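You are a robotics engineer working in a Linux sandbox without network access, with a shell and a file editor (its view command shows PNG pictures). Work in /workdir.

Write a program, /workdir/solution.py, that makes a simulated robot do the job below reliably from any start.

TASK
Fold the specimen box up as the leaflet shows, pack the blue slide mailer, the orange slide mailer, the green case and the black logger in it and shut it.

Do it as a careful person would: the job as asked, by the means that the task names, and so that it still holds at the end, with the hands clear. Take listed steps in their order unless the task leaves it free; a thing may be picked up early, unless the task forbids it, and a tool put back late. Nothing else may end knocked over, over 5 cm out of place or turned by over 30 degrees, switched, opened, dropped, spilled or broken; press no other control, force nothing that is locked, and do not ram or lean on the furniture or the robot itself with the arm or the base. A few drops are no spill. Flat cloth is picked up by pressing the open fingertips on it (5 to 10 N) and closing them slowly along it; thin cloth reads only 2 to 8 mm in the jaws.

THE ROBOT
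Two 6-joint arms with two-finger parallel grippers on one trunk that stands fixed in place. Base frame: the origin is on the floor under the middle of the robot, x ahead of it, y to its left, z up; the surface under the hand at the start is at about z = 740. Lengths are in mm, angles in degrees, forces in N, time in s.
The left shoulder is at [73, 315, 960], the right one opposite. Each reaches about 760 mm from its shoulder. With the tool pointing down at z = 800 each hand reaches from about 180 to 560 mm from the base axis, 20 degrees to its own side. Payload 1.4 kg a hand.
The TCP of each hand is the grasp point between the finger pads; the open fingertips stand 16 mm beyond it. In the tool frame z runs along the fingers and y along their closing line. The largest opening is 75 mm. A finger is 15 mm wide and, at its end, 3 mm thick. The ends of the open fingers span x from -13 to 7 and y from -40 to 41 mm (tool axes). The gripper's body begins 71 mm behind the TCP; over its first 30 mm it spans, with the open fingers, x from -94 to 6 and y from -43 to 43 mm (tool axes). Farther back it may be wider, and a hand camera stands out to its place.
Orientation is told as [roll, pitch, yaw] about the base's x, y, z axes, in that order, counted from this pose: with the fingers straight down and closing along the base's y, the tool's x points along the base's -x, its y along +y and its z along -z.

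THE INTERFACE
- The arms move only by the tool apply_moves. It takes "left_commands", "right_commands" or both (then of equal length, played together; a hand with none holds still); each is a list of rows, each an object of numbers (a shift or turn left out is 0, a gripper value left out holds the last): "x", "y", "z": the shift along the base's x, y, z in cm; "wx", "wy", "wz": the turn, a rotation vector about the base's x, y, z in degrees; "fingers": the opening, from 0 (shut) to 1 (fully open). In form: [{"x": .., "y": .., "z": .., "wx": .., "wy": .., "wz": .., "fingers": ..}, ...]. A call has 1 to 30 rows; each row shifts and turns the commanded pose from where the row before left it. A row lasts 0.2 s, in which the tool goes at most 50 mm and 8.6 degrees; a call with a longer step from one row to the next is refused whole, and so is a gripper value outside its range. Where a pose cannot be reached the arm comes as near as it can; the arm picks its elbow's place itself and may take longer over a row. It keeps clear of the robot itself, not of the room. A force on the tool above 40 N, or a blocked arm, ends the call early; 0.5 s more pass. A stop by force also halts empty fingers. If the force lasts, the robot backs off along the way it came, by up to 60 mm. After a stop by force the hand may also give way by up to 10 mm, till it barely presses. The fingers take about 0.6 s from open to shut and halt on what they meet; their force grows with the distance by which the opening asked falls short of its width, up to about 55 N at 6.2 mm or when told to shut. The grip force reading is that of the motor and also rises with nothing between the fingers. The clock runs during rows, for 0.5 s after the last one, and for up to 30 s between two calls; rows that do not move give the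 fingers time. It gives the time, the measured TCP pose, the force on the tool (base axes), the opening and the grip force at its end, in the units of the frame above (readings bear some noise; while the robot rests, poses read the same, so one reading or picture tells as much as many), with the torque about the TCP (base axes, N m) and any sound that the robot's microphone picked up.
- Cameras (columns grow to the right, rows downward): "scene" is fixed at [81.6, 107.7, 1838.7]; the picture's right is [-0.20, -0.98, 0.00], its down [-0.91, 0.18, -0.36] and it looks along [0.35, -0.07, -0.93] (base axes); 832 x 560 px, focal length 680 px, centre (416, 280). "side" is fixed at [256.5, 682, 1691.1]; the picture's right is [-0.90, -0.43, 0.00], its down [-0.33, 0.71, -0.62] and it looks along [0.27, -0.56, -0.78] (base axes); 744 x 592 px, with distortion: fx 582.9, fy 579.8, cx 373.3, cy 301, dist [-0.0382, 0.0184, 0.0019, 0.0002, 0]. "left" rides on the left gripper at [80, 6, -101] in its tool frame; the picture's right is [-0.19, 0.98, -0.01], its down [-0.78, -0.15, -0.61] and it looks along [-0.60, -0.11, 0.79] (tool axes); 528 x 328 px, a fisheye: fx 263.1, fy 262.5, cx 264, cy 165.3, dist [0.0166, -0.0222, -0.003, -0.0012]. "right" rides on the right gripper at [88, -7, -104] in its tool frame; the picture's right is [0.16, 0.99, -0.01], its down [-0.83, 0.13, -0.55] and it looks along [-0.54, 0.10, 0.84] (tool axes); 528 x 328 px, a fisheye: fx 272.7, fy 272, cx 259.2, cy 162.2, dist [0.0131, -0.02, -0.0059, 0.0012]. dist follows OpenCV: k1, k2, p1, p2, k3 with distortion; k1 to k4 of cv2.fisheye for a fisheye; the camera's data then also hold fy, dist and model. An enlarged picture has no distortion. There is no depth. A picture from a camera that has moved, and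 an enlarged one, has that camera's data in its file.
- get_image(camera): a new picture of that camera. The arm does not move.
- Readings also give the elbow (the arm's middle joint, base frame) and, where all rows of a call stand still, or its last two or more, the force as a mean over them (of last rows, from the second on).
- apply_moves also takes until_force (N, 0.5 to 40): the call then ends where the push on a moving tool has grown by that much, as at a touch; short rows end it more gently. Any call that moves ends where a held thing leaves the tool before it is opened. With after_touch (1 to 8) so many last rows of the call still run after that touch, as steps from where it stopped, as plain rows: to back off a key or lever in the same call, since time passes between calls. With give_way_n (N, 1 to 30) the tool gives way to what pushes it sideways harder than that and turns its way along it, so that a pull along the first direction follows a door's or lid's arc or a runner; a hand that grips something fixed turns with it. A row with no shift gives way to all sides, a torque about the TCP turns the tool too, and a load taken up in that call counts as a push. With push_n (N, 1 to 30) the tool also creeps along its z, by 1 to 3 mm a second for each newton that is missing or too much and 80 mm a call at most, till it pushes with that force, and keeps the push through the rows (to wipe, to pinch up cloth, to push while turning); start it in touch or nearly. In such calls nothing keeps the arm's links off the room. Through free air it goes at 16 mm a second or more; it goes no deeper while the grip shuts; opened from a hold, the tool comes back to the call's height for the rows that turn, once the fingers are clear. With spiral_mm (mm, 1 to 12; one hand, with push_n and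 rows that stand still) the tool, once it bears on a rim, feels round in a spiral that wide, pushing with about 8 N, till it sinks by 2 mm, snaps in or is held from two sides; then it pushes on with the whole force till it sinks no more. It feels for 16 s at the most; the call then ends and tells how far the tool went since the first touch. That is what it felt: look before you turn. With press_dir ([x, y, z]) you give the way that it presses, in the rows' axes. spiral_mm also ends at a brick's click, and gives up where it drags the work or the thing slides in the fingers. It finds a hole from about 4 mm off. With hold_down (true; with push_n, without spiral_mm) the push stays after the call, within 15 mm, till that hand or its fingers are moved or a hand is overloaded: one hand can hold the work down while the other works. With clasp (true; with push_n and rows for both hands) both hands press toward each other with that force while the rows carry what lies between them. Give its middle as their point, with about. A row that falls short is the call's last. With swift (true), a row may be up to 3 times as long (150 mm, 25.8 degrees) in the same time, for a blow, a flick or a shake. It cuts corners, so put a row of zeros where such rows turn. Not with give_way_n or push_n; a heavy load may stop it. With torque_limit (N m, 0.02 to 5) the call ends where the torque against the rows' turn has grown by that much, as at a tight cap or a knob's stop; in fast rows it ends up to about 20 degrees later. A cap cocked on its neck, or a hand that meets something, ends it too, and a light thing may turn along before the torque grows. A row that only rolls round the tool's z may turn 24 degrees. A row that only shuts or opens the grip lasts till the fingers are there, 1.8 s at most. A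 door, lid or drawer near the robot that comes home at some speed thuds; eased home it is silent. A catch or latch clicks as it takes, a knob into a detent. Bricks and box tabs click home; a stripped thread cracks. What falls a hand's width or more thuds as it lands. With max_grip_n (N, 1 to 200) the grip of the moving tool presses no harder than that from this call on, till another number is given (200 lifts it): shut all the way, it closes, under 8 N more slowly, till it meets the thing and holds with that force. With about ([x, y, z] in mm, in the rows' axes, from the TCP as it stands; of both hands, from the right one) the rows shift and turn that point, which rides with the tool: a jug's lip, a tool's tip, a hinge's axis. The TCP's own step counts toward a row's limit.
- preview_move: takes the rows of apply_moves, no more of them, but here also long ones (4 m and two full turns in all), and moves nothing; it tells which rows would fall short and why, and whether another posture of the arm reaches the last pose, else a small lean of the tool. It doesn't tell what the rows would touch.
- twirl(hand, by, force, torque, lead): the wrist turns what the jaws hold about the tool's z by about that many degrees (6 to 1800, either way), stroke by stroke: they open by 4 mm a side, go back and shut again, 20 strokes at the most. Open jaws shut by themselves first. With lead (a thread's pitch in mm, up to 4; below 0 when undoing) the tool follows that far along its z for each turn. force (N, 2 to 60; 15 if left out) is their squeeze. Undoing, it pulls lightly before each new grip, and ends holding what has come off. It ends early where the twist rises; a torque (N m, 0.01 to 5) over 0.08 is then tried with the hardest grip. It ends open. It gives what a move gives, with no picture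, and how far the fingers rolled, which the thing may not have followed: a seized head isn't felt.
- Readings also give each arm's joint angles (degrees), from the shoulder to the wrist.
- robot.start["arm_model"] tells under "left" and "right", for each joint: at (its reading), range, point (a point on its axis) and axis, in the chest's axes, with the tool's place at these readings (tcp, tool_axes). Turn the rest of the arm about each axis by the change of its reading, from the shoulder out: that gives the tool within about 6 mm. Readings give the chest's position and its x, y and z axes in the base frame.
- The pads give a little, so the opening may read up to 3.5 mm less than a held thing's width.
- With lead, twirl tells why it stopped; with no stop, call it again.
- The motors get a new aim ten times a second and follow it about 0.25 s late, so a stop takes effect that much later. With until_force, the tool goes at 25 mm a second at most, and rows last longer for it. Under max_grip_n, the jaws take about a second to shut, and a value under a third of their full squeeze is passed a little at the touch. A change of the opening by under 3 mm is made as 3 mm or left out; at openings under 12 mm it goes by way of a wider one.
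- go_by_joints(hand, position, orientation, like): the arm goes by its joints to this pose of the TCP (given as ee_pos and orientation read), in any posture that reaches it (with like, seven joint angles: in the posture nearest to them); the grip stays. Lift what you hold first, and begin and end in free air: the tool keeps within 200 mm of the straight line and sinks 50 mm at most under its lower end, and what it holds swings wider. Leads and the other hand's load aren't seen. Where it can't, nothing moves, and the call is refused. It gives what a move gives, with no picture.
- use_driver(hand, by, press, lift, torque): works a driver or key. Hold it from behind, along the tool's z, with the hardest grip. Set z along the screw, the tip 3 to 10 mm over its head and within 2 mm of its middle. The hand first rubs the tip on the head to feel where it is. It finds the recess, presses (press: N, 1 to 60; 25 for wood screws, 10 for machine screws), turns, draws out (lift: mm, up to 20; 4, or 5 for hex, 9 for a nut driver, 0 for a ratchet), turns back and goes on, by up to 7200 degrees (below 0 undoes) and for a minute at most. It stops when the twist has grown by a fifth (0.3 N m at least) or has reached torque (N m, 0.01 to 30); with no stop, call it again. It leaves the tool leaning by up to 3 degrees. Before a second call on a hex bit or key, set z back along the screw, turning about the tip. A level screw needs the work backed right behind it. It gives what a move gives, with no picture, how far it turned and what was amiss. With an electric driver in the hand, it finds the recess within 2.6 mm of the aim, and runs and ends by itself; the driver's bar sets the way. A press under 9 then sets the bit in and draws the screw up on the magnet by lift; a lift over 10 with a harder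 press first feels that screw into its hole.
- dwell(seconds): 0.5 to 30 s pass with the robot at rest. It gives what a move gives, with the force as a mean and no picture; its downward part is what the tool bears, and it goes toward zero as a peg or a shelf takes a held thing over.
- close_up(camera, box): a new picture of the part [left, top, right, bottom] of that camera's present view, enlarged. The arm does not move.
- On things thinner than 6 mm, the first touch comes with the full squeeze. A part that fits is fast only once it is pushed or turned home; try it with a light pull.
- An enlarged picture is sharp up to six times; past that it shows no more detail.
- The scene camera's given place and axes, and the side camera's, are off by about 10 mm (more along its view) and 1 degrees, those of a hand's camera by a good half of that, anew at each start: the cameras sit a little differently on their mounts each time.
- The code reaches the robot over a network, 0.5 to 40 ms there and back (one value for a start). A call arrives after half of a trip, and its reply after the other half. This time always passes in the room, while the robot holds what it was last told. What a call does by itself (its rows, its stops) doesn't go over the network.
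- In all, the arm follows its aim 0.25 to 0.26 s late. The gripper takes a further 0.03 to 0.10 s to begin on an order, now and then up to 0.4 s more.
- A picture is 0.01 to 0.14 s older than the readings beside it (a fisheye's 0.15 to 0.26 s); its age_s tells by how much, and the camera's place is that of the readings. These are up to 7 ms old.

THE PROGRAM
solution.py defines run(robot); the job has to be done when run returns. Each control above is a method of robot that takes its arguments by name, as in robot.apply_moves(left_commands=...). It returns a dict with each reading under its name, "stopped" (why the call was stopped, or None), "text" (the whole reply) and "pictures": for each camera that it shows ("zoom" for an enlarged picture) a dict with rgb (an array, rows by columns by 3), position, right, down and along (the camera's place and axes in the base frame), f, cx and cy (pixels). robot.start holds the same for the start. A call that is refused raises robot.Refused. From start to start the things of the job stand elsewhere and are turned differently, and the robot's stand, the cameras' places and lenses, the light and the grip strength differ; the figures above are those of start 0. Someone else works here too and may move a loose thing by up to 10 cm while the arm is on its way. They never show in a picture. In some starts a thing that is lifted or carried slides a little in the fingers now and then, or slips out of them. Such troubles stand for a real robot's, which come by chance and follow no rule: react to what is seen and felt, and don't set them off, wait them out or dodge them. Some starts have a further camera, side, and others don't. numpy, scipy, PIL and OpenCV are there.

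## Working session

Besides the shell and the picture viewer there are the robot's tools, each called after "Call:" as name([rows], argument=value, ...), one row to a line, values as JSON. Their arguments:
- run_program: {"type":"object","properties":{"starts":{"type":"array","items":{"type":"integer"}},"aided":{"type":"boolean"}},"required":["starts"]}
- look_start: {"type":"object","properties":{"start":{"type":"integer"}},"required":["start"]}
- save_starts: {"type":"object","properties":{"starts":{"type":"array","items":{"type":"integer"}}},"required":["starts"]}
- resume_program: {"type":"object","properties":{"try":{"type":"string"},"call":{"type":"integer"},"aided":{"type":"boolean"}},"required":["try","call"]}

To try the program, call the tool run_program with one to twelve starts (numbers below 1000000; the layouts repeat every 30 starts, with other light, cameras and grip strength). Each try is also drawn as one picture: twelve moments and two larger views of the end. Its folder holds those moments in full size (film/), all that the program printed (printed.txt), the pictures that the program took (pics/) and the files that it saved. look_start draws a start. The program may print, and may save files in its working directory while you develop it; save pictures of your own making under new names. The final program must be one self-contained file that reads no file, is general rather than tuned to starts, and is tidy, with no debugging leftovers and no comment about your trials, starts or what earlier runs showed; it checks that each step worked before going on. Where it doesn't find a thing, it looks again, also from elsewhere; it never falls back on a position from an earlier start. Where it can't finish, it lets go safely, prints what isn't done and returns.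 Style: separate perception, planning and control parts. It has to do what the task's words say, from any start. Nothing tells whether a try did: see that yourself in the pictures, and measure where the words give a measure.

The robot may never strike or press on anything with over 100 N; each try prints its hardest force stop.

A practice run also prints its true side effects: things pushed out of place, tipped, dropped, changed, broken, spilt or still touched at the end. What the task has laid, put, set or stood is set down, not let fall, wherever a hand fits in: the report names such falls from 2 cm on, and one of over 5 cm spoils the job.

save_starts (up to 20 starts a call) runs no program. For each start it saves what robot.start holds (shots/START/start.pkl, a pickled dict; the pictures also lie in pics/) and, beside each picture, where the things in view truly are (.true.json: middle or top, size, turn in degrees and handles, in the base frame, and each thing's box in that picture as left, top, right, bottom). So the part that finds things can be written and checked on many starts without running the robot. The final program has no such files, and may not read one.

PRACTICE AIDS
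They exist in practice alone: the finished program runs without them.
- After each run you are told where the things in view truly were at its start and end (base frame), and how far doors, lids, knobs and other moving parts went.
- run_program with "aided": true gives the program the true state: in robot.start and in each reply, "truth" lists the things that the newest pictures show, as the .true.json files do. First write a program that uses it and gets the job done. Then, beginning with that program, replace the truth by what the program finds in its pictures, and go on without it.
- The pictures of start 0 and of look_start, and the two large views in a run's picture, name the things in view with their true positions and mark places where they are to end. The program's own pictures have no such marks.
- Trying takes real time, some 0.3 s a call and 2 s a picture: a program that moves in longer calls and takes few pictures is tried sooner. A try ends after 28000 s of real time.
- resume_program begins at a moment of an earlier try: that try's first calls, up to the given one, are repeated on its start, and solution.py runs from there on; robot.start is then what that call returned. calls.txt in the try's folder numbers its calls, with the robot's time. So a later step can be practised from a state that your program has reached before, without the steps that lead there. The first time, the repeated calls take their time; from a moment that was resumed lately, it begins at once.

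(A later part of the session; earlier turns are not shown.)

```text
truly, parts that move: specimen box left front ear turns from 90 (shut) to 0 (open) degrees: -0 at the start, -24 to 157.2 on the way, 89.6 at the end; specimen box left lid wing turns from 90 (shut) to 0 (open) degrees: 0 at the start, 0 to 153.1 on the way, 90.6 at the end; specimen box left side turns from 90 (shut) to 0 (open) degrees: 0 at the start, 0 to 146.4 on the way, 89.7 at the end; specimen box lid turns from 90 (shut) to 0 (open) degrees: 0 at the start, -1.7 to 94.8 on the way, 94.8 at the end; specimen box left back ear turns from 90 (shut) to 0 (open) degrees: 0 at the start, -24.4 to 158 on the way, 89.5 at the end; specimen box lid flap turns from 90 (shut) to 0 (open) degrees: 0 at the start, -18.3 to 102.7 on the way, 84.8 at the end; specimen box back wall turns from 90 (shut) to 0 (open) degrees: -0 at the start, -9.3 to 89 on the way, 87.7 at the end; specimen box front wall turns from 90 (shut) to 0 (open) degrees: -0 at the start, -1.1 to 90.6 on the way, 89.4 at the end

start 1038: the program ran to its end; ended at 1210 s after 612 calls; force stops 0; side effects: none; picture: runs/064_start1038/film.png
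truly, at the start (base frame, mm): specimen box middle [440.0, 113.0, 738.0], turned 134.0 degrees; blue slide mailer middle [351.0, 520.0, 746.0], turned -63.0 degrees; specimen box inside top [439.0, 112.0, 739.0], turned 134.0 degrees; orange slide mailer middle [485.0, 451.0, 746.0], turned 73.0 degrees; green case middle [447.0, -242.0, 746.0], turned -8.0 degrees; black logger middle [605.0, 299.0, 745.0], turned 107.0 degrees; specimen box lid middle [291.0, -33.0, 738.0], turned to 0.0 degrees (shut 90.0, open 0.0); specimen box right lid wing middle [214.0, 41.0, 738.0], turned to 0.0 degrees (shut 90.0, open 0.0); specimen box back wall middle [364.0, 38.0, 738.0], turned to -0.0 degrees (shut 90.0, open 0.0); specimen box lid flap middle [221.0, -101.0, 738.0], turned to 0.0 degrees (shut 90.0, open 0.0); specimen box right back ear middle [282.0, 122.0, 738.0], turned to 0.0 degrees (shut 90.0, open 0.0); specimen box left lid wing middle [363.0, -112.0, 738.0], turned to 0.0 degrees (shut 90.0, open 0.0); specimen box left back ear middle [446.0, -45.0, 738.0], turned to 0.0 degrees (shut 90.0, open 0.0); specimen box right front ear middle [435.0, 272.0, 738.0], turned to -0.0 degrees (shut 90.0, open 0.0); specimen box right side middle [358.0, 197.0, 738.0], turned to 0.0 degrees (shut 90.0, open 0.0); specimen box left side middle [522.0, 29.0, 738.0], turned to 0.0 degrees (shut 90.0, open 0.0)
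truly, at the end (base frame, mm): specimen box middle [408.0, -1.0, 738.0], turned 179.0 degrees; blue slide mailer middle [432.0, -31.0, 749.0], turned -1.0 degrees; specimen box inside top [408.0, -3.0, 739.0], turned 179.0 degrees; orange slide mailer middle [426.0, 21.0, 749.0], turned -2.0 degrees; green case middle [357.0, -34.0, 749.0], turned -1.0 degrees; black logger middle [364.0, 22.0, 748.0], turned -91.0 degrees; specimen box right front ear middle [347.0, 78.0, 763.0], turned to 89.6 degrees (shut 90.0, open 0.0); specimen box right back ear middle [344.0, -79.0, 763.0], turned to 89.5 degrees (shut 90.0, open 0.0); specimen box wall top middle [409.0, 77.0, 789.0], turned to 89.3 degrees (shut 90.0, open 0.0); specimen box back wall middle [407.0, -84.0, 763.0], turned to 87.7 degrees (shut 90.0, open 0.0); specimen box front wall middle [409.0, 80.0, 763.0], turned to 89.4 degrees (shut 90.0, open 0.0); specimen box inner wall middle [409.0, 73.0, 764.0], turned to 90.0 degrees (shut 90.0, open 0.0); specimen box lid flap middle [409.0, 69.0, 761.0], turned to 84.8 degrees (shut 90.0, open 0.0); specimen box left back ear middle [471.0, -80.0, 763.0], turned to 89.5 degrees (shut 90.0, open 0.0); specimen box left front ear middle [471.0, 76.0, 763.0], turned to 89.6 degrees (shut 90.0, open 0.0)
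truly, parts that move: specimen box lid turns from 90 (shut) to 0 (open) degrees: 0 at the start, -2.1 to 94.8 on the way, 94.8 at the end; specimen box right lid wing turns from 90 (shut) to 0 (open) degrees: 0 at the start, 0 to 150.8 on the way, 89.3 at the end; specimen box back wall turns from 90 (shut) to 0 (open) degrees: -0 at the start, -10.1 to 88.3 on the way, 87.7 at the end; specimen box lid flap turns from 90 (shut) to 0 (open) degrees: 0 at the start, -14.2 to 100.7 on the way, 84.8 at the end; specimen box right back ear turns from 90 (shut) to 0 (open) degrees: 0 at the start, -23.8 to 158.3 on the way, 89.5 at the end; specimen box left lid wing turns from 90 (shut) to 0 (open) degrees: 0 at the start, 0 to 153.6 on the way, 90.8 at the end; specimen box left back ear turns from 90 (shut) to 0 (open) degrees: 0 at the start, -26.4 to 158 on the way, 89.5 at the end; specimen box right front ear turns from 90 (shut) to 0 (open) degrees: -0 at the start, -23.5 to 157.7 on the way, 89.6 at the end

start 1040: the program ran to its end; ended at 1274 s after 619 calls; force stops 0; side effects: none; picture: runs/064_start1040/film.png
truly, at the start (base frame, mm): specimen box middle [418.0, 150.0, 738.0], turned 161.0 degrees; blue slide mailer middle [459.0, -247.0, 747.0], turned -116.0 degrees; specimen box inside top [417.0, 149.0, 740.0], turned 161.0 degrees; orange slide mailer middle [646.0, 371.0, 747.0], turned 28.0 degrees; green case middle [318.0, 368.0, 746.0], turned 150.0 degrees; black logger middle [504.0, 410.0, 746.0], turned 154.0 degrees; specimen box right front ear middle [341.0, 289.0, 738.0], turned to -0.0 degrees (shut 90.0, open 0.0); specimen box right lid wing middle [249.0, -17.0, 738.0], turned to 0.0 degrees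 (shut 90.0, open 0.0); specimen box right side middle [307.0, 188.0, 738.0], turned to 0.0 degrees (shut 90.0, open 0.0); specimen box lid middle [351.0, -48.0, 738.0], turned to -0.0 degrees (shut 90.0, open 0.0); specimen box right back ear middle [273.0, 86.0, 738.0], turned to 0.0 degrees (shut 90.0, open 0.0); specimen box front wall middle [452.0, 252.0, 738.0], turned to -0.0 degrees (shut 90.0, open 0.0); specimen box wall top middle [461.0, 279.0, 738.0], turned to -0.0 degrees (shut 90.0, open 0.0); specimen box back wall middle [384.0, 49.0, 738.0], turned to -0.0 degrees (shut 90.0, open 0.0); specimen box inner wall middle [470.0, 306.0, 738.0], turned to -0.0 degrees (shut 90.0, open 0.0); specimen box lid flap middle [320.0, -140.0, 738.0], turned to 0.0 degrees (shut 90.0, open 0.0)
truly, at the end (base frame, mm): specimen box middle [407.0, 0.0, 738.0], turned -180.0 degrees; blue slide mailer middle [431.0, -32.0, 750.0], turned -180.0 degrees; specimen box inside top [407.0, -2.0, 740.0], turned -180.0 degrees; orange slide mailer middle [433.0, 26.0, 750.0], turned 0.0 degrees; green case middle [357.0, -34.0, 749.0], turned -180.0 degrees; black logger middle [357.0, 25.0, 749.0], turned 91.0 degrees; specimen box right back ear middle [345.0, -79.0, 764.0], turned to 89.5 degrees (shut 90.0, open 0.0); specimen box right front ear middle [344.0, 78.0, 764.0], turned to 89.6 degrees (shut 90.0, open 0.0); specimen box wall top middle [407.0, 79.0, 790.0], turned to 88.9 degrees (shut 90.0, open 0.0); specimen box back wall middle [408.0, -83.0, 764.0], turned to 87.7 degrees (shut 90.0, open 0.0); specimen box front wall middle [407.0, 82.0, 764.0], turned to 89.4 degrees (shut 90.0, open 0.0); specimen box inner wall middle [407.0, 75.0, 764.0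], turned to 90.4 degrees (shut 90.0, open 0.0); specimen box lid flap middle [407.0, 70.0, 762.0], turned to 84.8 degrees (shut 90.0, open 0.0); specimen box left back ear middle [471.0, -78.0, 764.0], turned to 89.5 degrees (shut 90.0, open 0.0); specimen box left front ear middle [469.0, 79.0, 764.0], turned to 89.6 degrees (shut 90.0, open 0.0)
truly, parts that move: specimen box right front ear turns from 90 (shut) to 0 (open) degrees: -0 at the start, -26.4 to 157 on the way, 89.6 at the end; specimen box right lid wing turns from 90 (shut) to 0 (open) degrees: 0 at the start, 0 to 152.5 on the way, 90.6 at the end; specimen box right side turns from 90 (shut) to 0 (open) degrees: 0 at the start, 0 to 147.2 on the way, 89.7 at the end; specimen box lid turns from 90 (shut) to 0 (open) degrees: -0 at the start, -1.9 to 94.8 on the way, 94.8 at the end; specimen box right back ear turns from 90 (shut) to 0 (open) degrees: 0 at the start, -26.8 to 158.3 on the way, 89.5 at the end; specimen box front wall turns from 90 (shut) to 0 (open) degrees: -0 at the start, -0.1 to 90.5 on the way, 89.4 at the end; specimen box wall top turns from 90 (shut) to 0 (open) degrees: -0 at the start, -0.1 to 98.1 on the way, 88.9 at the end; specimen box back wall turns from 90 (shut) to 0 (open) degrees: -0 at the start, -13.7 to 89.2 on the way, 87.7 at the end

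start 1042: the program ran to its end; ended at 1207 s after 607 calls; force stops 0; side effects: none; picture: runs/064_start1042/film.png
truly, at the start (base frame, mm): specimen box middle [375.0, 224.0, 745.0], turned 172.0 degrees; blue slide mailer middle [370.0, 566.0, 753.0], turned 7.0 degrees; specimen box inside top [374.0, 223.0, 747.0], turned 172.0 degrees; orange slide mailer middle [421.0, 470.0, 753.0], turned 81.0 degrees; green case middle [490.0, 551.0, 753.0], turned -49.0 degrees; black logger middle [464.0, -250.0, 752.0], turned 180.0 degrees; specimen box right front ear middle [273.0, 347.0, 745.0], turned to -0.0 degrees (shut 90.0, open 0.0); specimen box inner wall middle [397.0, 387.0, 745.0], turned to -0.0 degrees (shut 90.0, open 0.0); specimen box wall top middle [393.0, 359.0, 745.0], turned to -0.0 degrees (shut 90.0, open 0.0); specimen box front wall middle [389.0, 331.0, 745.0], turned to -0.0 degrees (shut 90.0, open 0.0); specimen box right lid wing middle [240.0, 28.0, 745.0], turned to 0.0 degrees (shut 90.0, open 0.0); specimen box lid middle [346.0, 17.0, 745.0], turned to 0.0 degrees (shut 90.0, open 0.0); specimen box lid flap middle [333.0, -79.0, 745.0], turned to 0.0 degrees (shut 90.0, open 0.0); specimen box right back ear middle [244.0, 135.0, 745.0], turned to 0.0 degrees (shut 90.0, open 0.0); specimen box back wall middle [360.0, 118.0, 745.0], turned to -0.0 degrees (shut 90.0, open 0.0); specimen box right side middle [258.0, 240.0, 745.0], turned to 0.0 degrees (shut 90.0, open 0.0)
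truly, at the end (base frame, mm): specimen box middle [413.0, 7.0, 745.0], turned -179.0 degrees; blue slide mailer middle [435.0, -20.0, 756.0], turned 1.0 degrees; specimen box inside top [413.0, 6.0, 747.0], turned -179.0 degrees; orange slide mailer middle [432.0, 31.0, 756.0], turned 1.0 degrees; green case middle [364.0, -26.0, 756.0], turned 1.0 degrees; specimen box right front ear middle [349.0, 84.0, 771.0], turned to 89.6 degrees (shut 90.0, open 0.0); specimen box right back ear middle [352.0, -73.0, 771.0], turned to 89.5 degrees (shut 90.0, open 0.0); specimen box wall top middle [411.0, 86.0, 797.0], turned to 86.4 degrees (shut 90.0, open 0.0); specimen box front wall middle [411.0, 89.0, 771.0], turned to 89.5 degrees (shut 90.0, open 0.0); specimen box back wall middle [415.0, -75.0, 771.0], turned to 87.7 degrees (shut 90.0, open 0.0); specimen box inner wall middle [411.0, 82.0, 772.0], turned to 93.0 degrees (shut 90.0, open 0.0); specimen box lid flap middle [412.0, 77.0, 769.0], turned to 84.8 degrees (shut 90.0, open 0.0); specimen box left front ear middle [474.0, 87.0, 771.0], turned to 89.6 degrees (shut 90.0, open 0.0)
truly, parts that move: specimen box right front ear turns from 90 (shut) to 0 (open) degrees: -0 at the start, -23 to 156.9 on the way, 89.6 at the end; specimen box inner wall turns from 90 (shut) to 0 (open) degrees: -0 at the start, -0 to 110.4 on the way, 93 at the end; specimen box wall top turns from 90 (shut) to 0 (open) degrees: -0 at the start, -0.1 to 98.1 on the way, 86.4 at the end; specimen box front wall turns from 90 (shut) to 0 (open) degrees: -0 at the start, -0.7 to 90.5 on the way, 89.5 at the end; specimen box right lid wing turns from 90 (shut) to 0 (open) degrees: 0 at the start, 0 to 152.8 on the way, 90.4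 at the end; specimen box lid turns from 90 (shut) to 0 (open) degrees: 0 at the start, -1.8 to 94.8 on the way, 94.8 at the end; specimen box lid flap turns from 90 (shut) to 0 (open) degrees: 0 at the start, -18 to 102.1 on the way, 84.8 at the end; specimen box right back ear turns from 90 (shut) to 0 (open) degrees: 0 at the start, -23.4 to 158 on the way, 89.5 at the end

start 1044: the program ran to its end; ended at 1271 s after 639 calls; force stops 0; side effects: none; picture: runs/064_start1044/film.png
truly, at the start (base frame, mm): specimen box middle [451.0, 157.0, 744.0], turned 176.0 degrees; blue slide mailer middle [662.0, 308.0, 751.0], turned 91.0 degrees; specimen box inside top [451.0, 155.0, 746.0], turned 176.0 degrees; orange slide mailer middle [453.0, 486.0, 751.0], turned -33.0 degrees; green case middle [306.0, -284.0, 751.0], turned -111.0 degrees; black logger middle [536.0, 380.0, 752.0], turned -7.0 degrees; specimen box right lid wing middle [330.0, -48.0, 744.0], turned to 0.0 degrees (shut 90.0, open 0.0); specimen box right back ear middle [327.0, 59.0, 744.0], turned to 0.0 degrees (shut 90.0, open 0.0); specimen box right front ear middle [342.0, 272.0, 744.0], turned to -0.0 degrees (shut 90.0, open 0.0); specimen box lid middle [436.0, -52.0, 744.0], turned to 0.0 degrees (shut 90.0, open 0.0); specimen box right side middle [334.0, 165.0, 744.0], turned to 0.0 degrees (shut 90.0, open 0.0); specimen box back wall middle [444.0, 50.0, 744.0], turned to -0.0 degrees (shut 90.0, open 0.0); specimen box lid flap middle [430.0, -149.0, 744.0], turned to 0.0 degrees (shut 90.0, open 0.0); specimen box front wall middle [459.0, 264.0, 744.0], turned to -0.0 degrees (shut 90.0, open 0.0); specimen box wall top middle [461.0,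 293.0, 744.0], turned to -0.0 degrees (shut 90.0, open 0.0); specimen box inner wall middle [463.0, 321.0, 744.0], turned to -0.0 degrees (shut 90.0, open 0.0)
truly, at the end (base frame, mm): specimen box middle [403.0, 3.0, 744.0], turned -180.0 degrees; blue slide mailer middle [424.0, -27.0, 754.0], turned -179.0 degrees; specimen box inside top [403.0, 1.0, 746.0], turned -180.0 degrees; orange slide mailer middle [427.0, 26.0, 754.0], turned 1.0 degrees; green case middle [351.0, -31.0, 754.0], turned 0.0 degrees; black logger middle [353.0, 29.0, 755.0], turned -90.0 degrees; specimen box right front ear middle [340.0, 81.0, 770.0], turned to 89.6 degrees (shut 90.0, open 0.0); specimen box wall top middle [402.0, 81.0, 795.0], turned to 89.9 degrees (shut 90.0, open 0.0); specimen box right back ear middle [340.0, -76.0, 770.0], turned to 89.5 degrees (shut 90.0, open 0.0); specimen box front wall middle [402.0, 85.0, 770.0], turned to 89.5 degrees (shut 90.0, open 0.0); specimen box inner wall middle [402.0, 78.0, 770.0], turned to 90.6 degrees (shut 90.0, open 0.0); specimen box lid flap middle [402.0, 74.0, 768.0], turned to 83.5 degrees (shut 90.0, open 0.0); specimen box back wall middle [403.0, -80.0, 770.0], turned to 87.6 degrees (shut 90.0, open 0.0); specimen box left front ear middle [464.0, 82.0, 770.0], turned to 89.6 degrees (shut 90.0, open 0.0); specimen box left back ear middle [466.0, -75.0, 770.0], turned to 89.5 degrees (shut 90.0, open 0.0)
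truly, parts that move: specimen box right lid wing turns from 90 (shut) to 0 (open) degrees: 0 at the start, 0 to 152.4 on the way, 89.9 at the end; specimen box right back ear turns from 90 (shut) to 0 (open) degrees: 0 at the start, -24.9 to 157.9 on the way, 89.5 at the end; specimen box right front ear turns from 90 (shut) to 0 (open) degrees: -0 at the start, -24.6 to 156.3 on the way, 89.6 at the end; specimen box lid turns from 90 (shut) to 0 (open) degrees: 0 at the start, -1.8 to 94.7 on the way, 94.7 at the end; specimen box right side turns from 90 (shut) to 0 (open) degrees: 0 at the start, 0 to 146.6 on the way, 89.7 at the end; specimen box back wall turns from 90 (shut) to 0 (open) degrees: -0 at the start, -11.2 to 90.2 on the way, 87.6 at the end; specimen box lid flap turns from 90 (shut) to 0 (open) degrees: 0 at the start, -14.8 to 101.4 on the way, 83.5 at the end; specimen box front wall turns from 90 (shut) to 0 (open) degrees: -0 at the start, -0.6 to 90.6 on the way, 89.5 at the end

start 1046: the program ran to its end; ended at 1323 s after 661 calls; force stops 0; side effects: none; picture: runs/064_start1046/film.png
truly, at the start (base frame, mm): specimen box middle [512.0, 73.0, 747.0], turned 151.0 degrees; blue slide mailer middle [447.0, 480.0, 755.0], turned -19.0 degrees; specimen box inside top [511.0, 72.0, 748.0], turned 151.0 degrees; orange slide mailer middle [611.0, -309.0, 755.0], turned 143.0 degrees; green case middle [492.0, 387.0, 755.0], turned 26.0 degrees; black logger middle [670.0, 359.0, 754.0], turned -84.0 degrees; specimen box right lid wing middle [316.0, -62.0, 747.0], turned to 0.0 degrees (shut 90.0, open 0.0); specimen box right back ear middle [358.0, 36.0, 747.0], turned to 0.0 degrees (shut 90.0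, open 0.0); specimen box right side middle [409.0, 129.0, 747.0], turned to 0.0 degrees (shut 90.0, open 0.0); specimen box right front ear middle [460.0, 224.0, 747.0], turned to -0.0 degrees (shut 90.0, open 0.0); specimen box lid middle [411.0, -110.0, 747.0], turned to -0.0 degrees (shut 90.0, open 0.0); specimen box lid flap middle [365.0, -196.0, 747.0], turned to 0.0 degrees (shut 90.0, open 0.0); specimen box back wall middle [460.0, -21.0, 747.0], turned to -0.0 degrees (shut 90.0, open 0.0); specimen box left lid wing middle [503.0, -164.0, 747.0], turned to 0.0 degrees (shut 90.0, open 0.0); specimen box front wall middle [563.0, 167.0, 747.0], turned to -0.0 degrees (shut 90.0, open 0.0); specimen box wall top middle [577.0, 193.0, 747.0], turned to -0.0 degrees (shut 90.0, open 0.0)
truly, at the end (base frame, mm): specimen box middle [449.0, 3.0, 747.0], turned 179.0 degrees; blue slide mailer middle [472.0, -27.0, 758.0], turned -1.0 degrees; specimen box inside top [448.0, 2.0, 748.0], turned 179.0 degrees; orange slide mailer middle [469.0, 27.0, 758.0], turned 179.0 degrees; green case middle [397.0, -27.0, 758.0], turned -2.0 degrees; black logger middle [399.0, 28.0, 757.0], turned 88.0 degrees; specimen box right front ear middle [388.0, 83.0, 773.0], turned to 89.6 degrees (shut 90.0, open 0.0); specimen box right back ear middle [384.0, -74.0, 773.0], turned to 89.5 degrees (shut 90.0, open 0.0); specimen box wall top middle [450.0, 82.0, 798.0], turned to 87.3 degrees (shut 90.0, open 0.0); specimen box front wall middle [450.0, 85.0, 773.0], turned to 89.5 degrees (shut 90.0, open 0.0); specimen box back wall middle [447.0, -79.0, 773.0], turned to 87.7 degrees (shut 90.0, open 0.0); specimen box inner wall middle [450.0, 78.0, 773.0], turned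 to 92.1 degrees (shut 90.0, open 0.0); specimen box lid flap middle [450.0, 73.0, 770.0], turned to 84.7 degrees (shut 90.0, open 0.0)
truly, parts that move: specimen box right lid wing turns from 90 (shut) to 0 (open) degrees: 0 at the start, 0 to 153.9 on the way, 91.2 at the end; specimen box right back ear turns from 90 (shut) to 0 (open) degrees: 0 at the start, -27.7 to 158.3 on the way, 89.5 at the end; specimen box right side turns from 90 (shut) to 0 (open) degrees: 0 at the start, -2.3 to 147.4 on the way, 89.7 at the end; specimen box right front ear turns from 90 (shut) to 0 (open) degrees: -0 at the start, -27.3 to 156.9 on the way, 89.6 at the end; specimen box lid turns from 90 (shut) to 0 (open) degrees: -0 at the start, -1.7 to 94.8 on the way, 94.8 at the end; specimen box lid flap turns from 90 (shut) to 0 (open) degrees: 0 at the start, -20.8 to 101.7 on the way, 84.7 at the end; specimen box back wall turns from 90 (shut) to 0 (open) degrees: -0 at the start, -13.1 to 90.5 on the way, 87.7 at the end; specimen box left lid wing turns from 90 (shut) to 0 (open) degrees: 0 at the start, 0 to 152.1 on the way, 90.1 at the end

start 1035: the program ran to its end; ended at 1272 s after 637 calls; force stops 0; side effects: none; picture: runs/064_start1035/film.png
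truly, at the start (base frame, mm): specimen box middle [526.0, 132.0, 745.0], turned 150.0 degrees; blue slide mailer middle [642.0, 377.0, 752.0], turned 156.0 degrees; specimen box inside top [525.0, 131.0, 746.0], turned 150.0 degrees; orange slide mailer middle [480.0, 414.0, 752.0], turned 92.0 degrees; green case middle [639.0, -274.0, 752.0], turned 55.0 degrees; black logger middle [349.0, 258.0, 752.0], turned 149.0 degrees; specimen box right lid wing middle [328.0, 1.0, 745.0], turned to 0.0 degrees (shut 90.0, open 0.0); specimen box right back ear middle [371.0, 98.0, 745.0], turned to 0.0 degrees (shut 90.0, open 0.0); specimen box right side middle [424.0, 191.0, 745.0], turned to 0.0 degrees (shut 90.0, open 0.0); specimen box lid middle [422.0, -49.0, 745.0], turned to 0.0 degrees (shut 90.0, open 0.0); specimen box lid flap middle [374.0, -134.0, 745.0], turned to 0.0 degrees (shut 90.0, open 0.0); specimen box right front ear middle [477.0, 284.0, 745.0], turned to -0.0 degrees (shut 90.0, open 0.0); specimen box back wall middle [472.0, 39.0, 745.0], turned to -0.0 degrees (shut 90.0, open 0.0); specimen box left lid wing middle [513.0, -105.0, 745.0], turned to 0.0 degrees (shut 90.0, open 0.0); specimen box front wall middle [579.0, 226.0, 745.0], turned to -0.0 degrees (shut 90.0, open 0.0); specimen box wall top middle [593.0, 251.0, 745.0], turned to -0.0 degrees (shut 90.0, open 0.0)
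truly, at the end (base frame, mm): specimen box middle [436.0, 23.0, 745.0], turned 180.0 degrees; blue slide mailer middle [473.0, -11.0, 755.0], turned -179.0 degrees; specimen box inside top [436.0, 21.0, 746.0], turned 180.0 degrees; orange slide mailer middle [457.0, 43.0, 755.0], turned 179.0 degrees; green case middle [407.0, -10.0, 755.0], turned 1.0 degrees; black logger middle [389.0, 44.0, 755.0], turned 96.0 degrees; specimen box right front ear middle [374.0, 102.0, 771.0], turned to 89.6 degrees (shut 90.0, open 0.0); specimen box wall top middle [436.0, 102.0, 796.0], turned to 86.3 degrees (shut 90.0, open 0.0); specimen box front wall middle [436.0, 105.0, 771.0], turned to 89.4 degrees (shut 90.0, open 0.0); specimen box inner wall middle [436.0, 98.0, 771.0], turned to 92.9 degrees (shut 90.0, open 0.0); specimen box lid flap middle [436.0, 93.0, 776.0], turned to 87.8 degrees (shut 90.0, open 0.0); specimen box right back ear middle [372.0, -55.0, 771.0], turned to 89.4 degrees (shut 90.0, open 0.0); specimen box left front ear middle [499.0, 101.0, 771.0], turned to 89.6 degrees (shut 90.0, open 0.0); specimen box back wall middle [435.0, -60.0, 771.0], turned to 87.6 degrees (shut 90.0, open 0.0); specimen box right side middle [344.0, 24.0, 771.0], turned to 89.5 degrees (shut 90.0, open 0.0); specimen box right lid wing middle [361.0, 20.0, 782.0], turned to 129.8 degrees (shut 90.0, open 0.0)
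truly, parts that move: specimen box right lid wing turns from 90 (shut) to 0 (open) degrees: 0 at the start, 0 to 153.5 on the way, 129.8 at the end; specimen box right back ear turns from 90 (shut) to 0 (open) degrees: 0 at the start, -27.2 to 157.9 on the way, 89.4 at the end; specimen box right side turns from 90 (shut) to 0 (open) degrees: 0 at the start, -0.7 to 147.3 on the way, 89.5 at the end; specimen box lid turns from 90 (shut) to 0 (open) degrees: 0 at the start, -1.9 to 93.1 on the way, 91.8 at the end; specimen box lid flap turns from 90 (shut) to 0 (open) degrees: 0 at the start, -21.8 to 102.5 on the way, 87.8 at the end; specimen box right front ear turns from 90 (shut) to 0 (open) degrees: -0 at the start, -26.8 to 156.9 on the way, 89.6 at the end; specimen box back wall turns from 90 (shut) to 0 (open) degrees: -0 at the start, -13.3 to 90.5 on the way, 87.6 at the end; specimen box left lid wing turns from 90 (shut) to 0 (open) degrees: 0 at the start, 0 to 154.6 on the way, 91.8 at the end
```

```bash
cd /workdir; for f in runs/064*/out.txt; do grep -i 'Trying\|force on' $f | cut -c1-150 | sed "s/^/${f:14:4} /"; done; sed -n '/^== 8/,$p' runs/064_start1035/out.txt | cut -c1-190; sed -n '/^== 9/,/^== 13/p' runs/064_start1030/out.txt | cut -c1-150
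```

```text
1030 Trying to bring the blank into reach: a move ended early: stopped in row 9 (left hand): the held thing left the tool; the commanded pose is now the me
1044 Trying to pack the green case: the right hand missed the green case.
== 8 set the tray ready for packing: call 427 (1040s real)
[434|932s|p147] see: 1202/0.66 v3 flap=0!-10
== 9 pack the green case: call 434 (1049s real)
[442|947s|p150] gripped: back=37 fw=92 nw=92 |r e[0 4 -1] F[1 0 1] g38
[447|957s|p151] set down: |r e[-4 -2 -3] F[0 0 1] g38
[451|962s|p152] items: near green:none
[452|962s|p153] items: near green:none
[453|962s|p154] items: green:none
[459|970s|p158] see: 1885/0.56 v3 flap=0!-10
== 10 pack the black logger: call 459 (1085s real)
[466|982s|p161] gripped: |l e[-2 -3 0] F[0 0 0] g33
[471|991s|p162] set down: |l e[-5 -3 13] F[0 1 5] g33
[478|997s|p166] see: 1256/0.60 v3
== 11 pack the blue slide mailer: call 478 (1109s real)
[481|1002s|p168] items: near blue :[8 -5] 0 size[84 27 18]
[485|1008s|p169] gripped: |l e[-4 -4 -1] F[-1 0 0] g28
[490|1019s|p170] set down: |l e[-7 1 -2] F[1 0 1] g28
[497|1024s|p174] see: 1217/0.63 v3
== 12 pack the orange slide mailer: call 497 (1139s real)
[504|1037s|p177] gripped: |l e[-3 -2 0] F[0 0 0] g28
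[509|1047s|p178] set down: |l e[-4 -1 -1] F[0 0 -1] g28
[516|1052s|p182] see: 1358/0.63 v3
== 13 fold in the flap: call 516 (1164s real)
[525|1062s|p186] see: 1190/0.62 v3 moved [-5 -2] -0
[540|1085s|p187] lid [0 -1 -3]: lid=82 flap=3 |l e[-1 -1 0] F[1 1 0] g9 |r e[1 0 5] F[-2 -1 4] g2
[547|1105s|p188] flap: lid=48 flap=89 |l e[-1 -3 0] F[1 -1 -1] g9 |r e[0 4 1] F[-1 0 1] g2
[558|1123s|p191] see: 1213/0.66 v3 back=29 lid=47 flap=41
== 14 shut the lid: call 558 (1281s real)
[561|1123s|p194] see: 1212/0.66 v3 back=29 lid=47 flap=41
[571|1139s|p196] lowering [0 -4.9 0 ]: back=87 lid=53 flap=42 |l e[-5 0 -5] F[0 0 0] g0 |r e[1 0 -1] F[-1 -1 0] g22
[575|1143s|p197] lowering [0 -3.1 0 ]: back=85 lid=61 |l e[-5 -2 -3] F[0 2 0] g0 |r e[-3 -1 -7] F[0 -1 -1] g70
[578|1145s|p198] lowering [0 -2.1 0 ]: lid=74 |l e[-4 -2 -3] F[-1 1 0] g0 |r e[-3 -3 -5] F[0 -1 0] g67
[583|1148s|p201] see: 1109/0.59 v3 back=86 lid=73 flap=41 nbe=86!90
[587|1153s|p202] pushing [0 0 0]: lid=72 flap=77 |l e[-2 0 1] F[-1 3 -1] g24 |r e[-4 0 -3] F[0 -4 2] g67
[589|1155s|p203] flap in [0 0 0]: flap=98 |l e[-2 2 -2] F[0 3 -2] g24 |r e[-4 1 -1] F[0 -4 3] g67
[591|1156s|p204] dipped: off[1 4] 0 lid=76 flap=102 |l e[-1 1 2] F[-1 5 0] g24 |r e[-3 3 0] F[0 -4 3] g67
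[594|1159s|p205] alone: flap=98 |l e[0 2 0] F[0 1 1] g24 |r e[1 0 0] F[0 0 -1] g67
[597|1167s|p206] pressed: lid=83 |l e[0 2 0] F[0 0 0] g24 |r e[-3 2 5] F[-1 -2 6] g0
[599|1170s|p207] free: off[1 3] 1 flap=92 |l e[-1 -1 1] F[0 0 0] g24 |r e[-3 2 5] F[0 -1 6] g0
[603|1173s|p208] home: off[7 10] 1 back=88 |l e[-1 -1 0] F[0 0 -1] g24 |r e[1 6 18] F[-1 -3 19] g0
[611|1213s|p211] see: 906/0.63 v3 moved [7 10] 0 lid=82 flap=96 nw=89!96
[614|1213s|p214] see: 843/0.59 v3 nw=89!96
[620|1223s|p216] home: off[12 14] 0 nw=97 |l e[-1 1 2] F[0 0 1] g75 |r e[0 3 16] F[-1 -3 20] g0
[628|1261s|p219] see: 969/0.70 v3 moved [12 15] 0 lid=89 nw=89!130
[631|1261s|p222] see: 951/0.70 v3 nw=89!130
== DONE
== 9 pack the green case: call 460 (1068s real)
[463|959s|p157] items: near green:[16 -1] 0 size[49 34 18]
[465|961s|p158] items: near green:[20 -2] 0 size[49 35 18]
[469|967s|p159] gripped: back=36 lid=-2 flap=-2 fw=90 nw=90 |r e[2 3 1] F[0 0 0] g35
[475|980s|p160] set down: ridge=88 |r e[-6 -2 -3] F[0 -1 1] g35
[479|985s|p161] items: near green:none
[480|985s|p162] items: near green:none
[481|985s|p163] items: green:none
[487|993s|p167] see: 2065/0.59 v3
== 10 pack the black logger: call 487 (1106s real)
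[490|999s|p169] items: near black:[5 2] -1 size[56 20 17]
[494|1009s|p170] pulled: |l e[0 1 -2] F[-1 0 0] g0
[496|1009s|p172] see: 1449/0.62 v2
[497|1009s|p173] items: black:[2 6] -4 size[57 14 17]
[499|1013s|p174] items: near black:[15 0] -2 size[61 22 17]
[501|1014s|p175] items: near black:[6 -1] 0 size[57 17 17]
[505|1024s|p176] pulled: |l e[0 0 -2] F[-1 1 -1] g0
[507|1024s|p178] see: 1397/0.59 v2
[519|1049s|p184] pulled: |l e[0 0 0] F[0 1 -1] g0
[521|1049s|p186] see: 1449/0.62 v2
[522|1049s|p187] items: black:[1 6] -2 size[57 15 17]
[524|1054s|p188] items: near black:[12 0] 0 size[59 20 17]
[526|1055s|p189] items: near black:[11 -1] 0 size[58 17 17]
[530|1065s|p190] pulled: |l e[0 1 0] F[3 0 -1] g0
[532|1065s|p192] see: 1398/0.59 v2
[533|1065s|p193] items: black:none
[535|1069s|p194] items: black:[0 5] 2 size[56 17 17]
[537|1074s|p195] items: near black:[4 7] 4 size[56 16 17]
[541|1080s|p196] gripped: |l e[0 -2 0] F[1 0 1] g16
[547|1093s|p197] set down: |l e[-6 2 -3] F[0 0 0] g16
[551|1098s|p198] items: near black:[-11 -7] 1 size[56 33 17]
[554|1098s|p201] see: 1610/0.64 v3
== 11 pack the blue slide mailer: call 554 (1205s real)
[561|1109s|p204] gripped: |l e[-1 2 -2] F[0 0 1] g30
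[566|1120s|p205] set down: |l e[-2 4 -3] F[1 -1 0] g30
[573|1125s|p209] see: 1337/0.66 v3
== 12 pack the orange slide mailer: call 573 (1232s real)
[580|1136s|p212] gripped: |l e[-2 1 -1] F[0 0 1] g30
[585|1146s|p213] set down: |l e[-4 -3 -2] F[0 0 2] g30
[592|1151s|p217] see: 1464/0.66 v3
== 13 fold in the flap: call 592 (1259s real)sed: -e expression #1, char 10: unknown option to 's'
```

```bash
cd /workdir; sed -n '/def crease_wing/,$p' src/g_folding.py
```

```text
    def crease_wing(self, name):
        """The holding hand turns the tray so that the other can follow the wing all the way."""
        hands = self.hands
        self.hold_front_wall()
        self.centre(*{'near wing': (8, WORK_X + 55), 'far wing': (24, WORK_X)}[name])
        self.eyes.see()
        hands.pinch(self.lid, wing_grip(name), self.room.box.folded({name: 50}), standoff=42)
        back, most = self.angle('back'), 161 if self.tries[name] else 156
        hands.fold({'back': 42, name: most})
        self.eyes.note('wing', self.room.box.point(150 * V + 80 * W))
        self.arms.wait(30)
        hands.fold({'back': back, name: springs_back_to(most, 30)})
        self.tries[name] += 1
        hands.release(self.lid, 30, 50)
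        hands.park(self.lid)

    def set_tray(self, forward=0.0):
        """Leaves the tray square to the robot, with all of it on the table."""
        self.hold_front_wall()
        place = self.home.moved(-forward * self.home.way(V))
        self.hands.slide(place.moved(max(0, 98 - self.room.inside_edge(place.t)) * U))
        self.hands.release(self.front, 35, 40)
        self.hands.park(self.front)

    def tray_is_set(self):
        shift, turn = self.room.box.way_to(self.home)
        return not self.hands.grips and self.room.inside_edge(self.room.box.t) > 80 and abs(shift[1]) < 30 and abs(turn) < 8

    def crease_flap(self):
        """With the flap between the fingers, gives the lid's crease and the flap's their first bend."""
        hands = self.hands
        self.hold_front_wall()
        self.centre(-15, WORK_X + 20)
        self.eyes.see()
        hands.pinch(self.lid, FLAP_GRIP, opening=60, standoff=40)
        for lid in (20, 45, 60, 75, 90):
            hands.fold(buckled(lid))
            self.arms.settle(self.lid, most=20, tolerance=5)
        self.eyes.note(f'lid {self.arms.arm[self.lid].extra.round()}', self.room.box.point(150 * V + 80 * W))
        self.arms.wait(10)
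        for lid in (75, 60):
            hands.fold(buckled(lid))
            self.arms.settle(self.lid, most=20, tolerance=5)
        self.arms.relax(self.lid)
        lid = springs_back_to(90, 10)
        hands.fold({'back': 45, 'lid': lid})
        hands.fold({'back': 23, 'lid': lid - 10, 'flap': 20})
        hands.fold({'flap': 94})
        self.eyes.note('flap', self.room.box.point(150 * V + 80 * W))
        hands.fold({'back': 29, 'lid': lid - 2, 'flap': springs_back_to(94)})
        self.tries.update(('lid', 'flap'))
        hands.release(self.lid, 30, 60)
        hands.park(self.lid)
        self.set_tray()

    def lower_lid(self):
        """One hand stops the tray; the other pushes the back wall up with one finger and the lid over with the other."""
        hands, arms, hand = self.hands, self.arms, self.lid
        hands.park(*HANDS)
        self.eyes.see('back', 'lid', 'flap')
        box = self.room.box
        steady = box.aim(vec(0, -85, 42), leaning(-W, -V, 50), -U)
        hands.approach(self.front, steady.backed(40), 0)
        arms.move({self.front: [steady]}, speed=50)
        back, lid = box.angles['back'], box.angles['lid']
        start, opening = behind_lid(box, 12, 0)
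        hands.travel(hand, start.backed(70), opening)
        arms.move({hand: [start.backed(10)]}, speed=70)
        stages = np.array([(back, lid, 12, 0), (89, lid, 12, 4), (89, lid + 4, 62, 4), (89, 66, 62, 2)])
        for a, b in zip(stages, stages[1:]):
            states = a + (b - a) * steps(0, 1, 0.2)[:, None]
            moves = [behind_lid(box.folded({'back': back, 'lid': lid}), *rest) for back, lid, *rest in states]
            arms.move({hand: [aim for aim, _ in moves], self.front: [steady.pushing(-V * aim.force) for aim, _ in moves]},
                      {hand: [opening for _, opening in moves]}, speed=40)
            arms.squeeze(self.front, box.way(V), 0.4, 8)
            self.room.box = box.folded({'back': b[0], 'lid': b[1]})
            self.eyes.note(f'lowering {arms.arm[hand].extra.round(1)}', box.point(80 * W))
        arms.relax(*HANDS)
        arms.move({hand: [behind_lid(box.folded({'back': 87, 'lid': 68}), 62, 0.5, 3.5)[0]], self.front: [steady]})
        arms.move({self.front: [steady.shifted(box.way(vec(0, -50, 10)))]})

    def tuck_flap(self):
        """A finger pushes the flap's edge in and dips behind the front wall, where it guides the flap like a shoehorn."""
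        hands, arms, hand = self.hands, self.arms, self.front
        self.eyes.see('back', 'lid', 'flap')
        box = self.room.box
        edge = box.local(box.point(328 * V, 'flap'))
        R = tool_axes(box.way(leaning(-W, -V, 14)), box.way(-U))
        inner_tip = TIP + np.sign(R[:, 1] @ box.way(V)) * 12 * V

        def guide(v, height, push=0.0):
            return Aim.of(box.point(vec(0, v, height)), R, inner_tip, push * box.way(V))

        def both(aim, lid):
            behind, opening = behind_lid(box.folded({'back': 87, 'lid': lid}), 62, aim.force @ box.way(V) + 0.5, 3.5)
            arms.move({hand: [aim], self.lid: [behind]}, {self.lid: [opening]}, speed=30)

        low = edge[2] - 18
        hands.travel(hand, guide(edge[1] - 35, low), 24)
        both(guide(edge[1] - 2, low), 68)
        both(guide(-82, (low + 60) / 2 - 5, 2.5), 68)
        arms.squeeze(hand, box.way(V), 0.2, 9, 3)
        self.eyes.note(f'pushing {arms.arm[hand].extra.round(1)}', box.point(60 * W))
        both(guide(-67, 60, 3), 69)
        slid = arms.squeeze(hand, box.way(V), 0.25, 9)
        self.eyes.note(f'flap in {arms.arm[hand].extra.round(1)}', box.point(60 * W))
        both(guide(-67, 40, 3), 76)
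        self.eyes.note('dipped', box.point(60 * W))
        arms.relax(*HANDS)
        self.room.box = box = box.moved(slid * box.way(V)).folded({'back': 86, 'lid': 77, 'flap': 100})
        both(guide(-71, 40), 76)
        arms.move({self.lid: [arms.aim(self.lid).backed(60).shifted(30 * W)]})
        self.eyes.note('alone', box.point(60 * W))
        hands.travel(self.lid, on_lid(box, 77).shifted(40 * W), 0)
        arms.move({self.lid: [on_lid(box, 77), on_lid(box, 88, 4)]}, speed=30)
        arms.insist(self.lid, -W, 5, 13)
        self.room.box = box.folded(LID_STATES['nearly shut'])
        self.eyes.note('pressed', box.point(60 * W))
        arms.move({hand: [guide(-70, 40, 2).shifted(-30 * R[:, 2]), guide(-90, 100)]}, speed=30)
        arms.insist(hand, W, 8, 10)
        self.eyes.note('free', box.point(60 * W))

    def shut(self):
        """Does what is still missing of shutting the lid, lets it go, and looks from the front whether it stays down."""
        hands, arms = self.hands, self.arms
        if self.angle('back') + self.angle('lid') < 165:
            if not self.tray_is_set():
                self.set_tray()
            self.lower_lid()
            self.tuck_flap()
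        else:
            hands.approach(self.lid, on_lid(self.room.box, 77).shifted(40 * W), 0)
        box = self.room.box.folded(LID_STATES['shut'])
        arms.move({self.lid: [on_lid(box, 95, 6)]}, speed=30)
        arms.insist(self.lid, -W, 8)
        self.room.box = box
        self.eyes.note('home', box.point(60 * W))
        hands.travel(self.front, box.aim(vec(20, -170, 50), leaning(-W, -V, 50), -U), FULL_OPENING)
        arms.wait(20)
        hands.lift_off(self.lid, height=70)
        hands.park(self.lid)
        arms.wait(10)
        self.eyes.see(or_else=[box.folded(angles) for state, angles in LID_STATES.items() if state != 'shut'])

    def is_shut(self):
        """The lid stays down by itself only if it and its wings are between the walls, and the flap bears on the front wall from inside."""
        return self.angle('back') + self.angle('lid') > 172
```

```bash
cd /workdir; ls; wc -l src/*; cat src/h_packing.py
```

```text
dev
pics
runs
shots
solution.py
solution_057.py
src
src_ctx10
src_ctx11
src_ctx6
src_ctx7
start0
   359 src/a_geometry.py
   327 src/b1_views.py
   148 src/b2_table.py
   147 src/c_clearance.py
    88 src/d1_grips.py
   207 src/d2_plans.py
   220 src/e_control.py
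   170 src/f1_eyes.py
   109 src/f2_hands.py
   506 src/g_folding.py
   151 src/h_packing.py
   120 src/i_job.py
  2552 total
# ======================================================================================
# The job: the items
# ======================================================================================

ITEM_GRIP_FORCE = 18
OVER_THE_WALLS = 75 * W


class OutOfReach(Trouble):
    """No hand can get at an item."""


class Packer:
    """Moves the items out of the blank's way, and later into the box."""

    def __init__(self, hands):
        self.hands, self.arms, self.room, self.eyes = hands, hands.arms, hands.room, hands.eyes
        self.packed, self.tries = set(), Counter()

    def sweep(self, hand, is_enough):
        """Carries a hand's camera over its side of the table till one of its views is enough. Tells whether one is."""
        for y in (520, 330, 140, -20):
            with suppress(Trouble):
                self.hands.travel(hand, touching(hand, vec(360, y * SIDE[hand], self.room.table + 170)), FULL_OPENING)
                if is_enough(self.eyes.look(hand)):
                    return True
        self.hands.park(hand, wide=True)
        return False

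    def find(self, name):
        """Looks for an item from above, then with the arms out of the way, then with the hands' cameras."""
        eyes, item = self.eyes, self.room.blocks.get(name)
        seen_in = partial(eyes.find_items, [name])
        if seen_in(eyes.look('scene')):
            return
        self.hands.park(*HANDS, wide=True)
        if seen_in(eyes.look('scene')) or item and eyes.check_item(name, ['scene']):
            return
        if not any(self.sweep(hand, seen_in) for hand in (hands_near(item) if item else HANDS)):
            raise Trouble(f'the {name} is not seen')

    def bring(self, name, places):
        """Moves an item to one of some places, or else to where it can be gripped better. Tells whether it has arrived."""
        def planned():
            models = self.arms.models()
            direct = plan_transfer(room, models, name, places(name))
            plan = (direct or plan_transfer(room, models, name, parking_places(room, name, [room.box], self.eyes.bare))
                    or plan_pull(room, models, name))
            if plan is None:
                raise OutOfReach(f'no hand can take the {name}')
            return plan, plan is direct

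        room = self.room
        if self.eyes.scene.sees(room.blocks[name].middle + grid((60, 60), (60, 60), (0, 1))).all():
            self.find(name)
        for _ in range(4):
            (plan, arrives), expected = planned(), room.blocks[name]
            self.hands.park(HANDS[plan.hand == 'left'], wide=True)
            self.hands.travel(plan.hand, plan.pick.shifted(55 * W), FULL_OPENING)
            if not self.eyes.check_item(name, (plan.hand, 'scene')):
                self.find(name)
            plan = adapted(plan, expected, room.blocks[name])
            if plan:
                (self.transfer if isinstance(plan, Transfer) else self.pull)(name, plan)
                return arrives
        raise Trouble(f'the {name} does not stay in its place')

    def pull(self, name, plan):
        """Drags an item nearer with the fingertips on its top."""
        hand, start, end = plan.hand, plan.pick.point(TIP + 6 * U), plan.place.middle + plan.place.half[2] * W
        path = [touching(hand, start + k * (end - start), 2.5 * unit(end - start) - 5 * W) for k in steps(0, 1, 0.1)]
        self.arms.move({hand: [plan.pick.shifted(40 * W)]}, {hand: 0}, rest=3)
        self.arms.move({hand: [plan.pick.shifted(5 * W), plan.pick.pushing(-5 * W), *path]}, speed=60, rest=2)
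        self.hands.lift_off(hand, height=60)
        self.room.blocks[name] = plan.place
        self.eyes.note('pulled', plan.place.middle, 120)

    def transfer(self, name, plan):
        arms, hand, item = self.arms, plan.hand, self.room.blocks.pop(name)
        arms.move({hand: [plan.pick.shifted(35 * W)]}, {hand: plan.opening}, rest=2)
        arms.move({hand: [plan.pick]}, speed=45)
        arms.grip(hand, 0, rest=7, max_grip_n=ITEM_GRIP_FORCE)
        self.eyes.note('gripped', item.middle, 120)
        try:
            if abs(arms.width(hand) - plan.width) > 11:
                raise Trouble(f'the {hand} hand missed the {name}')
            arms.arm[hand].load = (item.skin() - plan.pick.p) @ plan.pick.R
            arms.move({hand: [plan.pick.shifted(36 * W)]}, speed=60)
            self.hands.travel(hand, plan.put.shifted(OVER_THE_WALLS if self.room.box.distances(plan.place.middle) < 25 else 36 * W))
            if arms.width(hand) < 10:
                raise Trouble(f'the {name} slipped out of the fingers')
            item = plan.place._replace(middle=plan.place.middle + self.set_down(hand, plan.put))
        except Trouble:
            if len(arms.arm[hand].load) and arms.width(hand) > 10:
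                self.hands.travel(hand, plan.pick.shifted(36 * W))
                self.set_down(hand, plan.pick)
            raise
        finally:
            self.room.blocks[name] = item

    def set_down(self, hand, aim):
        """Returns how far beside its aim the item came down."""
        arms = self.arms
        arms.move({hand: [aim.shifted(25 * W)]}, speed=70)
        arms.move({hand: [aim.pushing(-1.0 * W)]}, speed=35, rest=2)
        miss = (arms.where(hand).p - aim.p) * vec(1, 1, 0)
        self.eyes.note('set down', aim.p, 120)
        arms.arm[hand].load = np.zeros((0, 3))
        arms.grip(hand, min(arms.width(hand) + 9, FULL_OPENING), rest=3, max_grip_n=200)
        arms.move({hand: [aim.shifted(20 * W), aim.shifted(OVER_THE_WALLS)]}, speed=70)
        return miss

    def in_the_way(self, swept):
        items = {name: block for name, block in self.room.blocks.items() if name in ITEM_SIZES}
        return [name for name, item in items.items() if min(thing.distances(item.skin()).min() for thing in swept) < 14]

    def clear_the_way(self, swept):
        """Moves items aside. Where no free place is known that a hand can bring one to, that hand's camera looks for more."""
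        def places(name):
            return parking_places(self.room, name, swept, self.eyes.bare)

        def has_place(name, view=None):
            if view:
                self.eyes.add_bare_places(self.eyes.top_view(view, self.room.blocks[name].middle))
            return plan_transfer(self.room, self.arms.models(), name, places(name)) is not None

        for name in sorted(self.in_the_way(swept), key=lambda name: self.room.blocks[name].middle[0]):
            if not has_place(name):
                self.hands.park(*HANDS, wide=True)
                self.sweep(hands_near(self.room.blocks[name])[0], partial(has_place, name))
            self.bring(name, places)

    def is_inside(self, name):
        return name in self.room.blocks and clear_of_walls(self.room.box, self.room.blocks[name]).min() > -4

    def is_packed(self, name):
        return name in self.packed

    def pack(self, name):
        """Brings an item to one of its best berths, less choosy with each try, and looks whether it lies there."""
        self.tries[name] += 1
        if self.bring(name, lambda name: berths(self.room, name)[:6 * self.tries[name]]):
            hand = min(HANDS, key=lambda hand: np.linalg.norm(self.arms.aim(hand).p - self.room.box.t))
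            placed = self.room.blocks[name]
            self.arms.grip(hand, FULL_OPENING)
            if not self.eyes.check_item(name, (hand, 'scene')):
                self.find(name)
            if np.linalg.norm(placed.middle - self.room.blocks[name].middle) < 15:     # a wall may hide part of it
                self.room.blocks[name] = placed
            if self.is_inside(name):
                self.packed.add(name)
```

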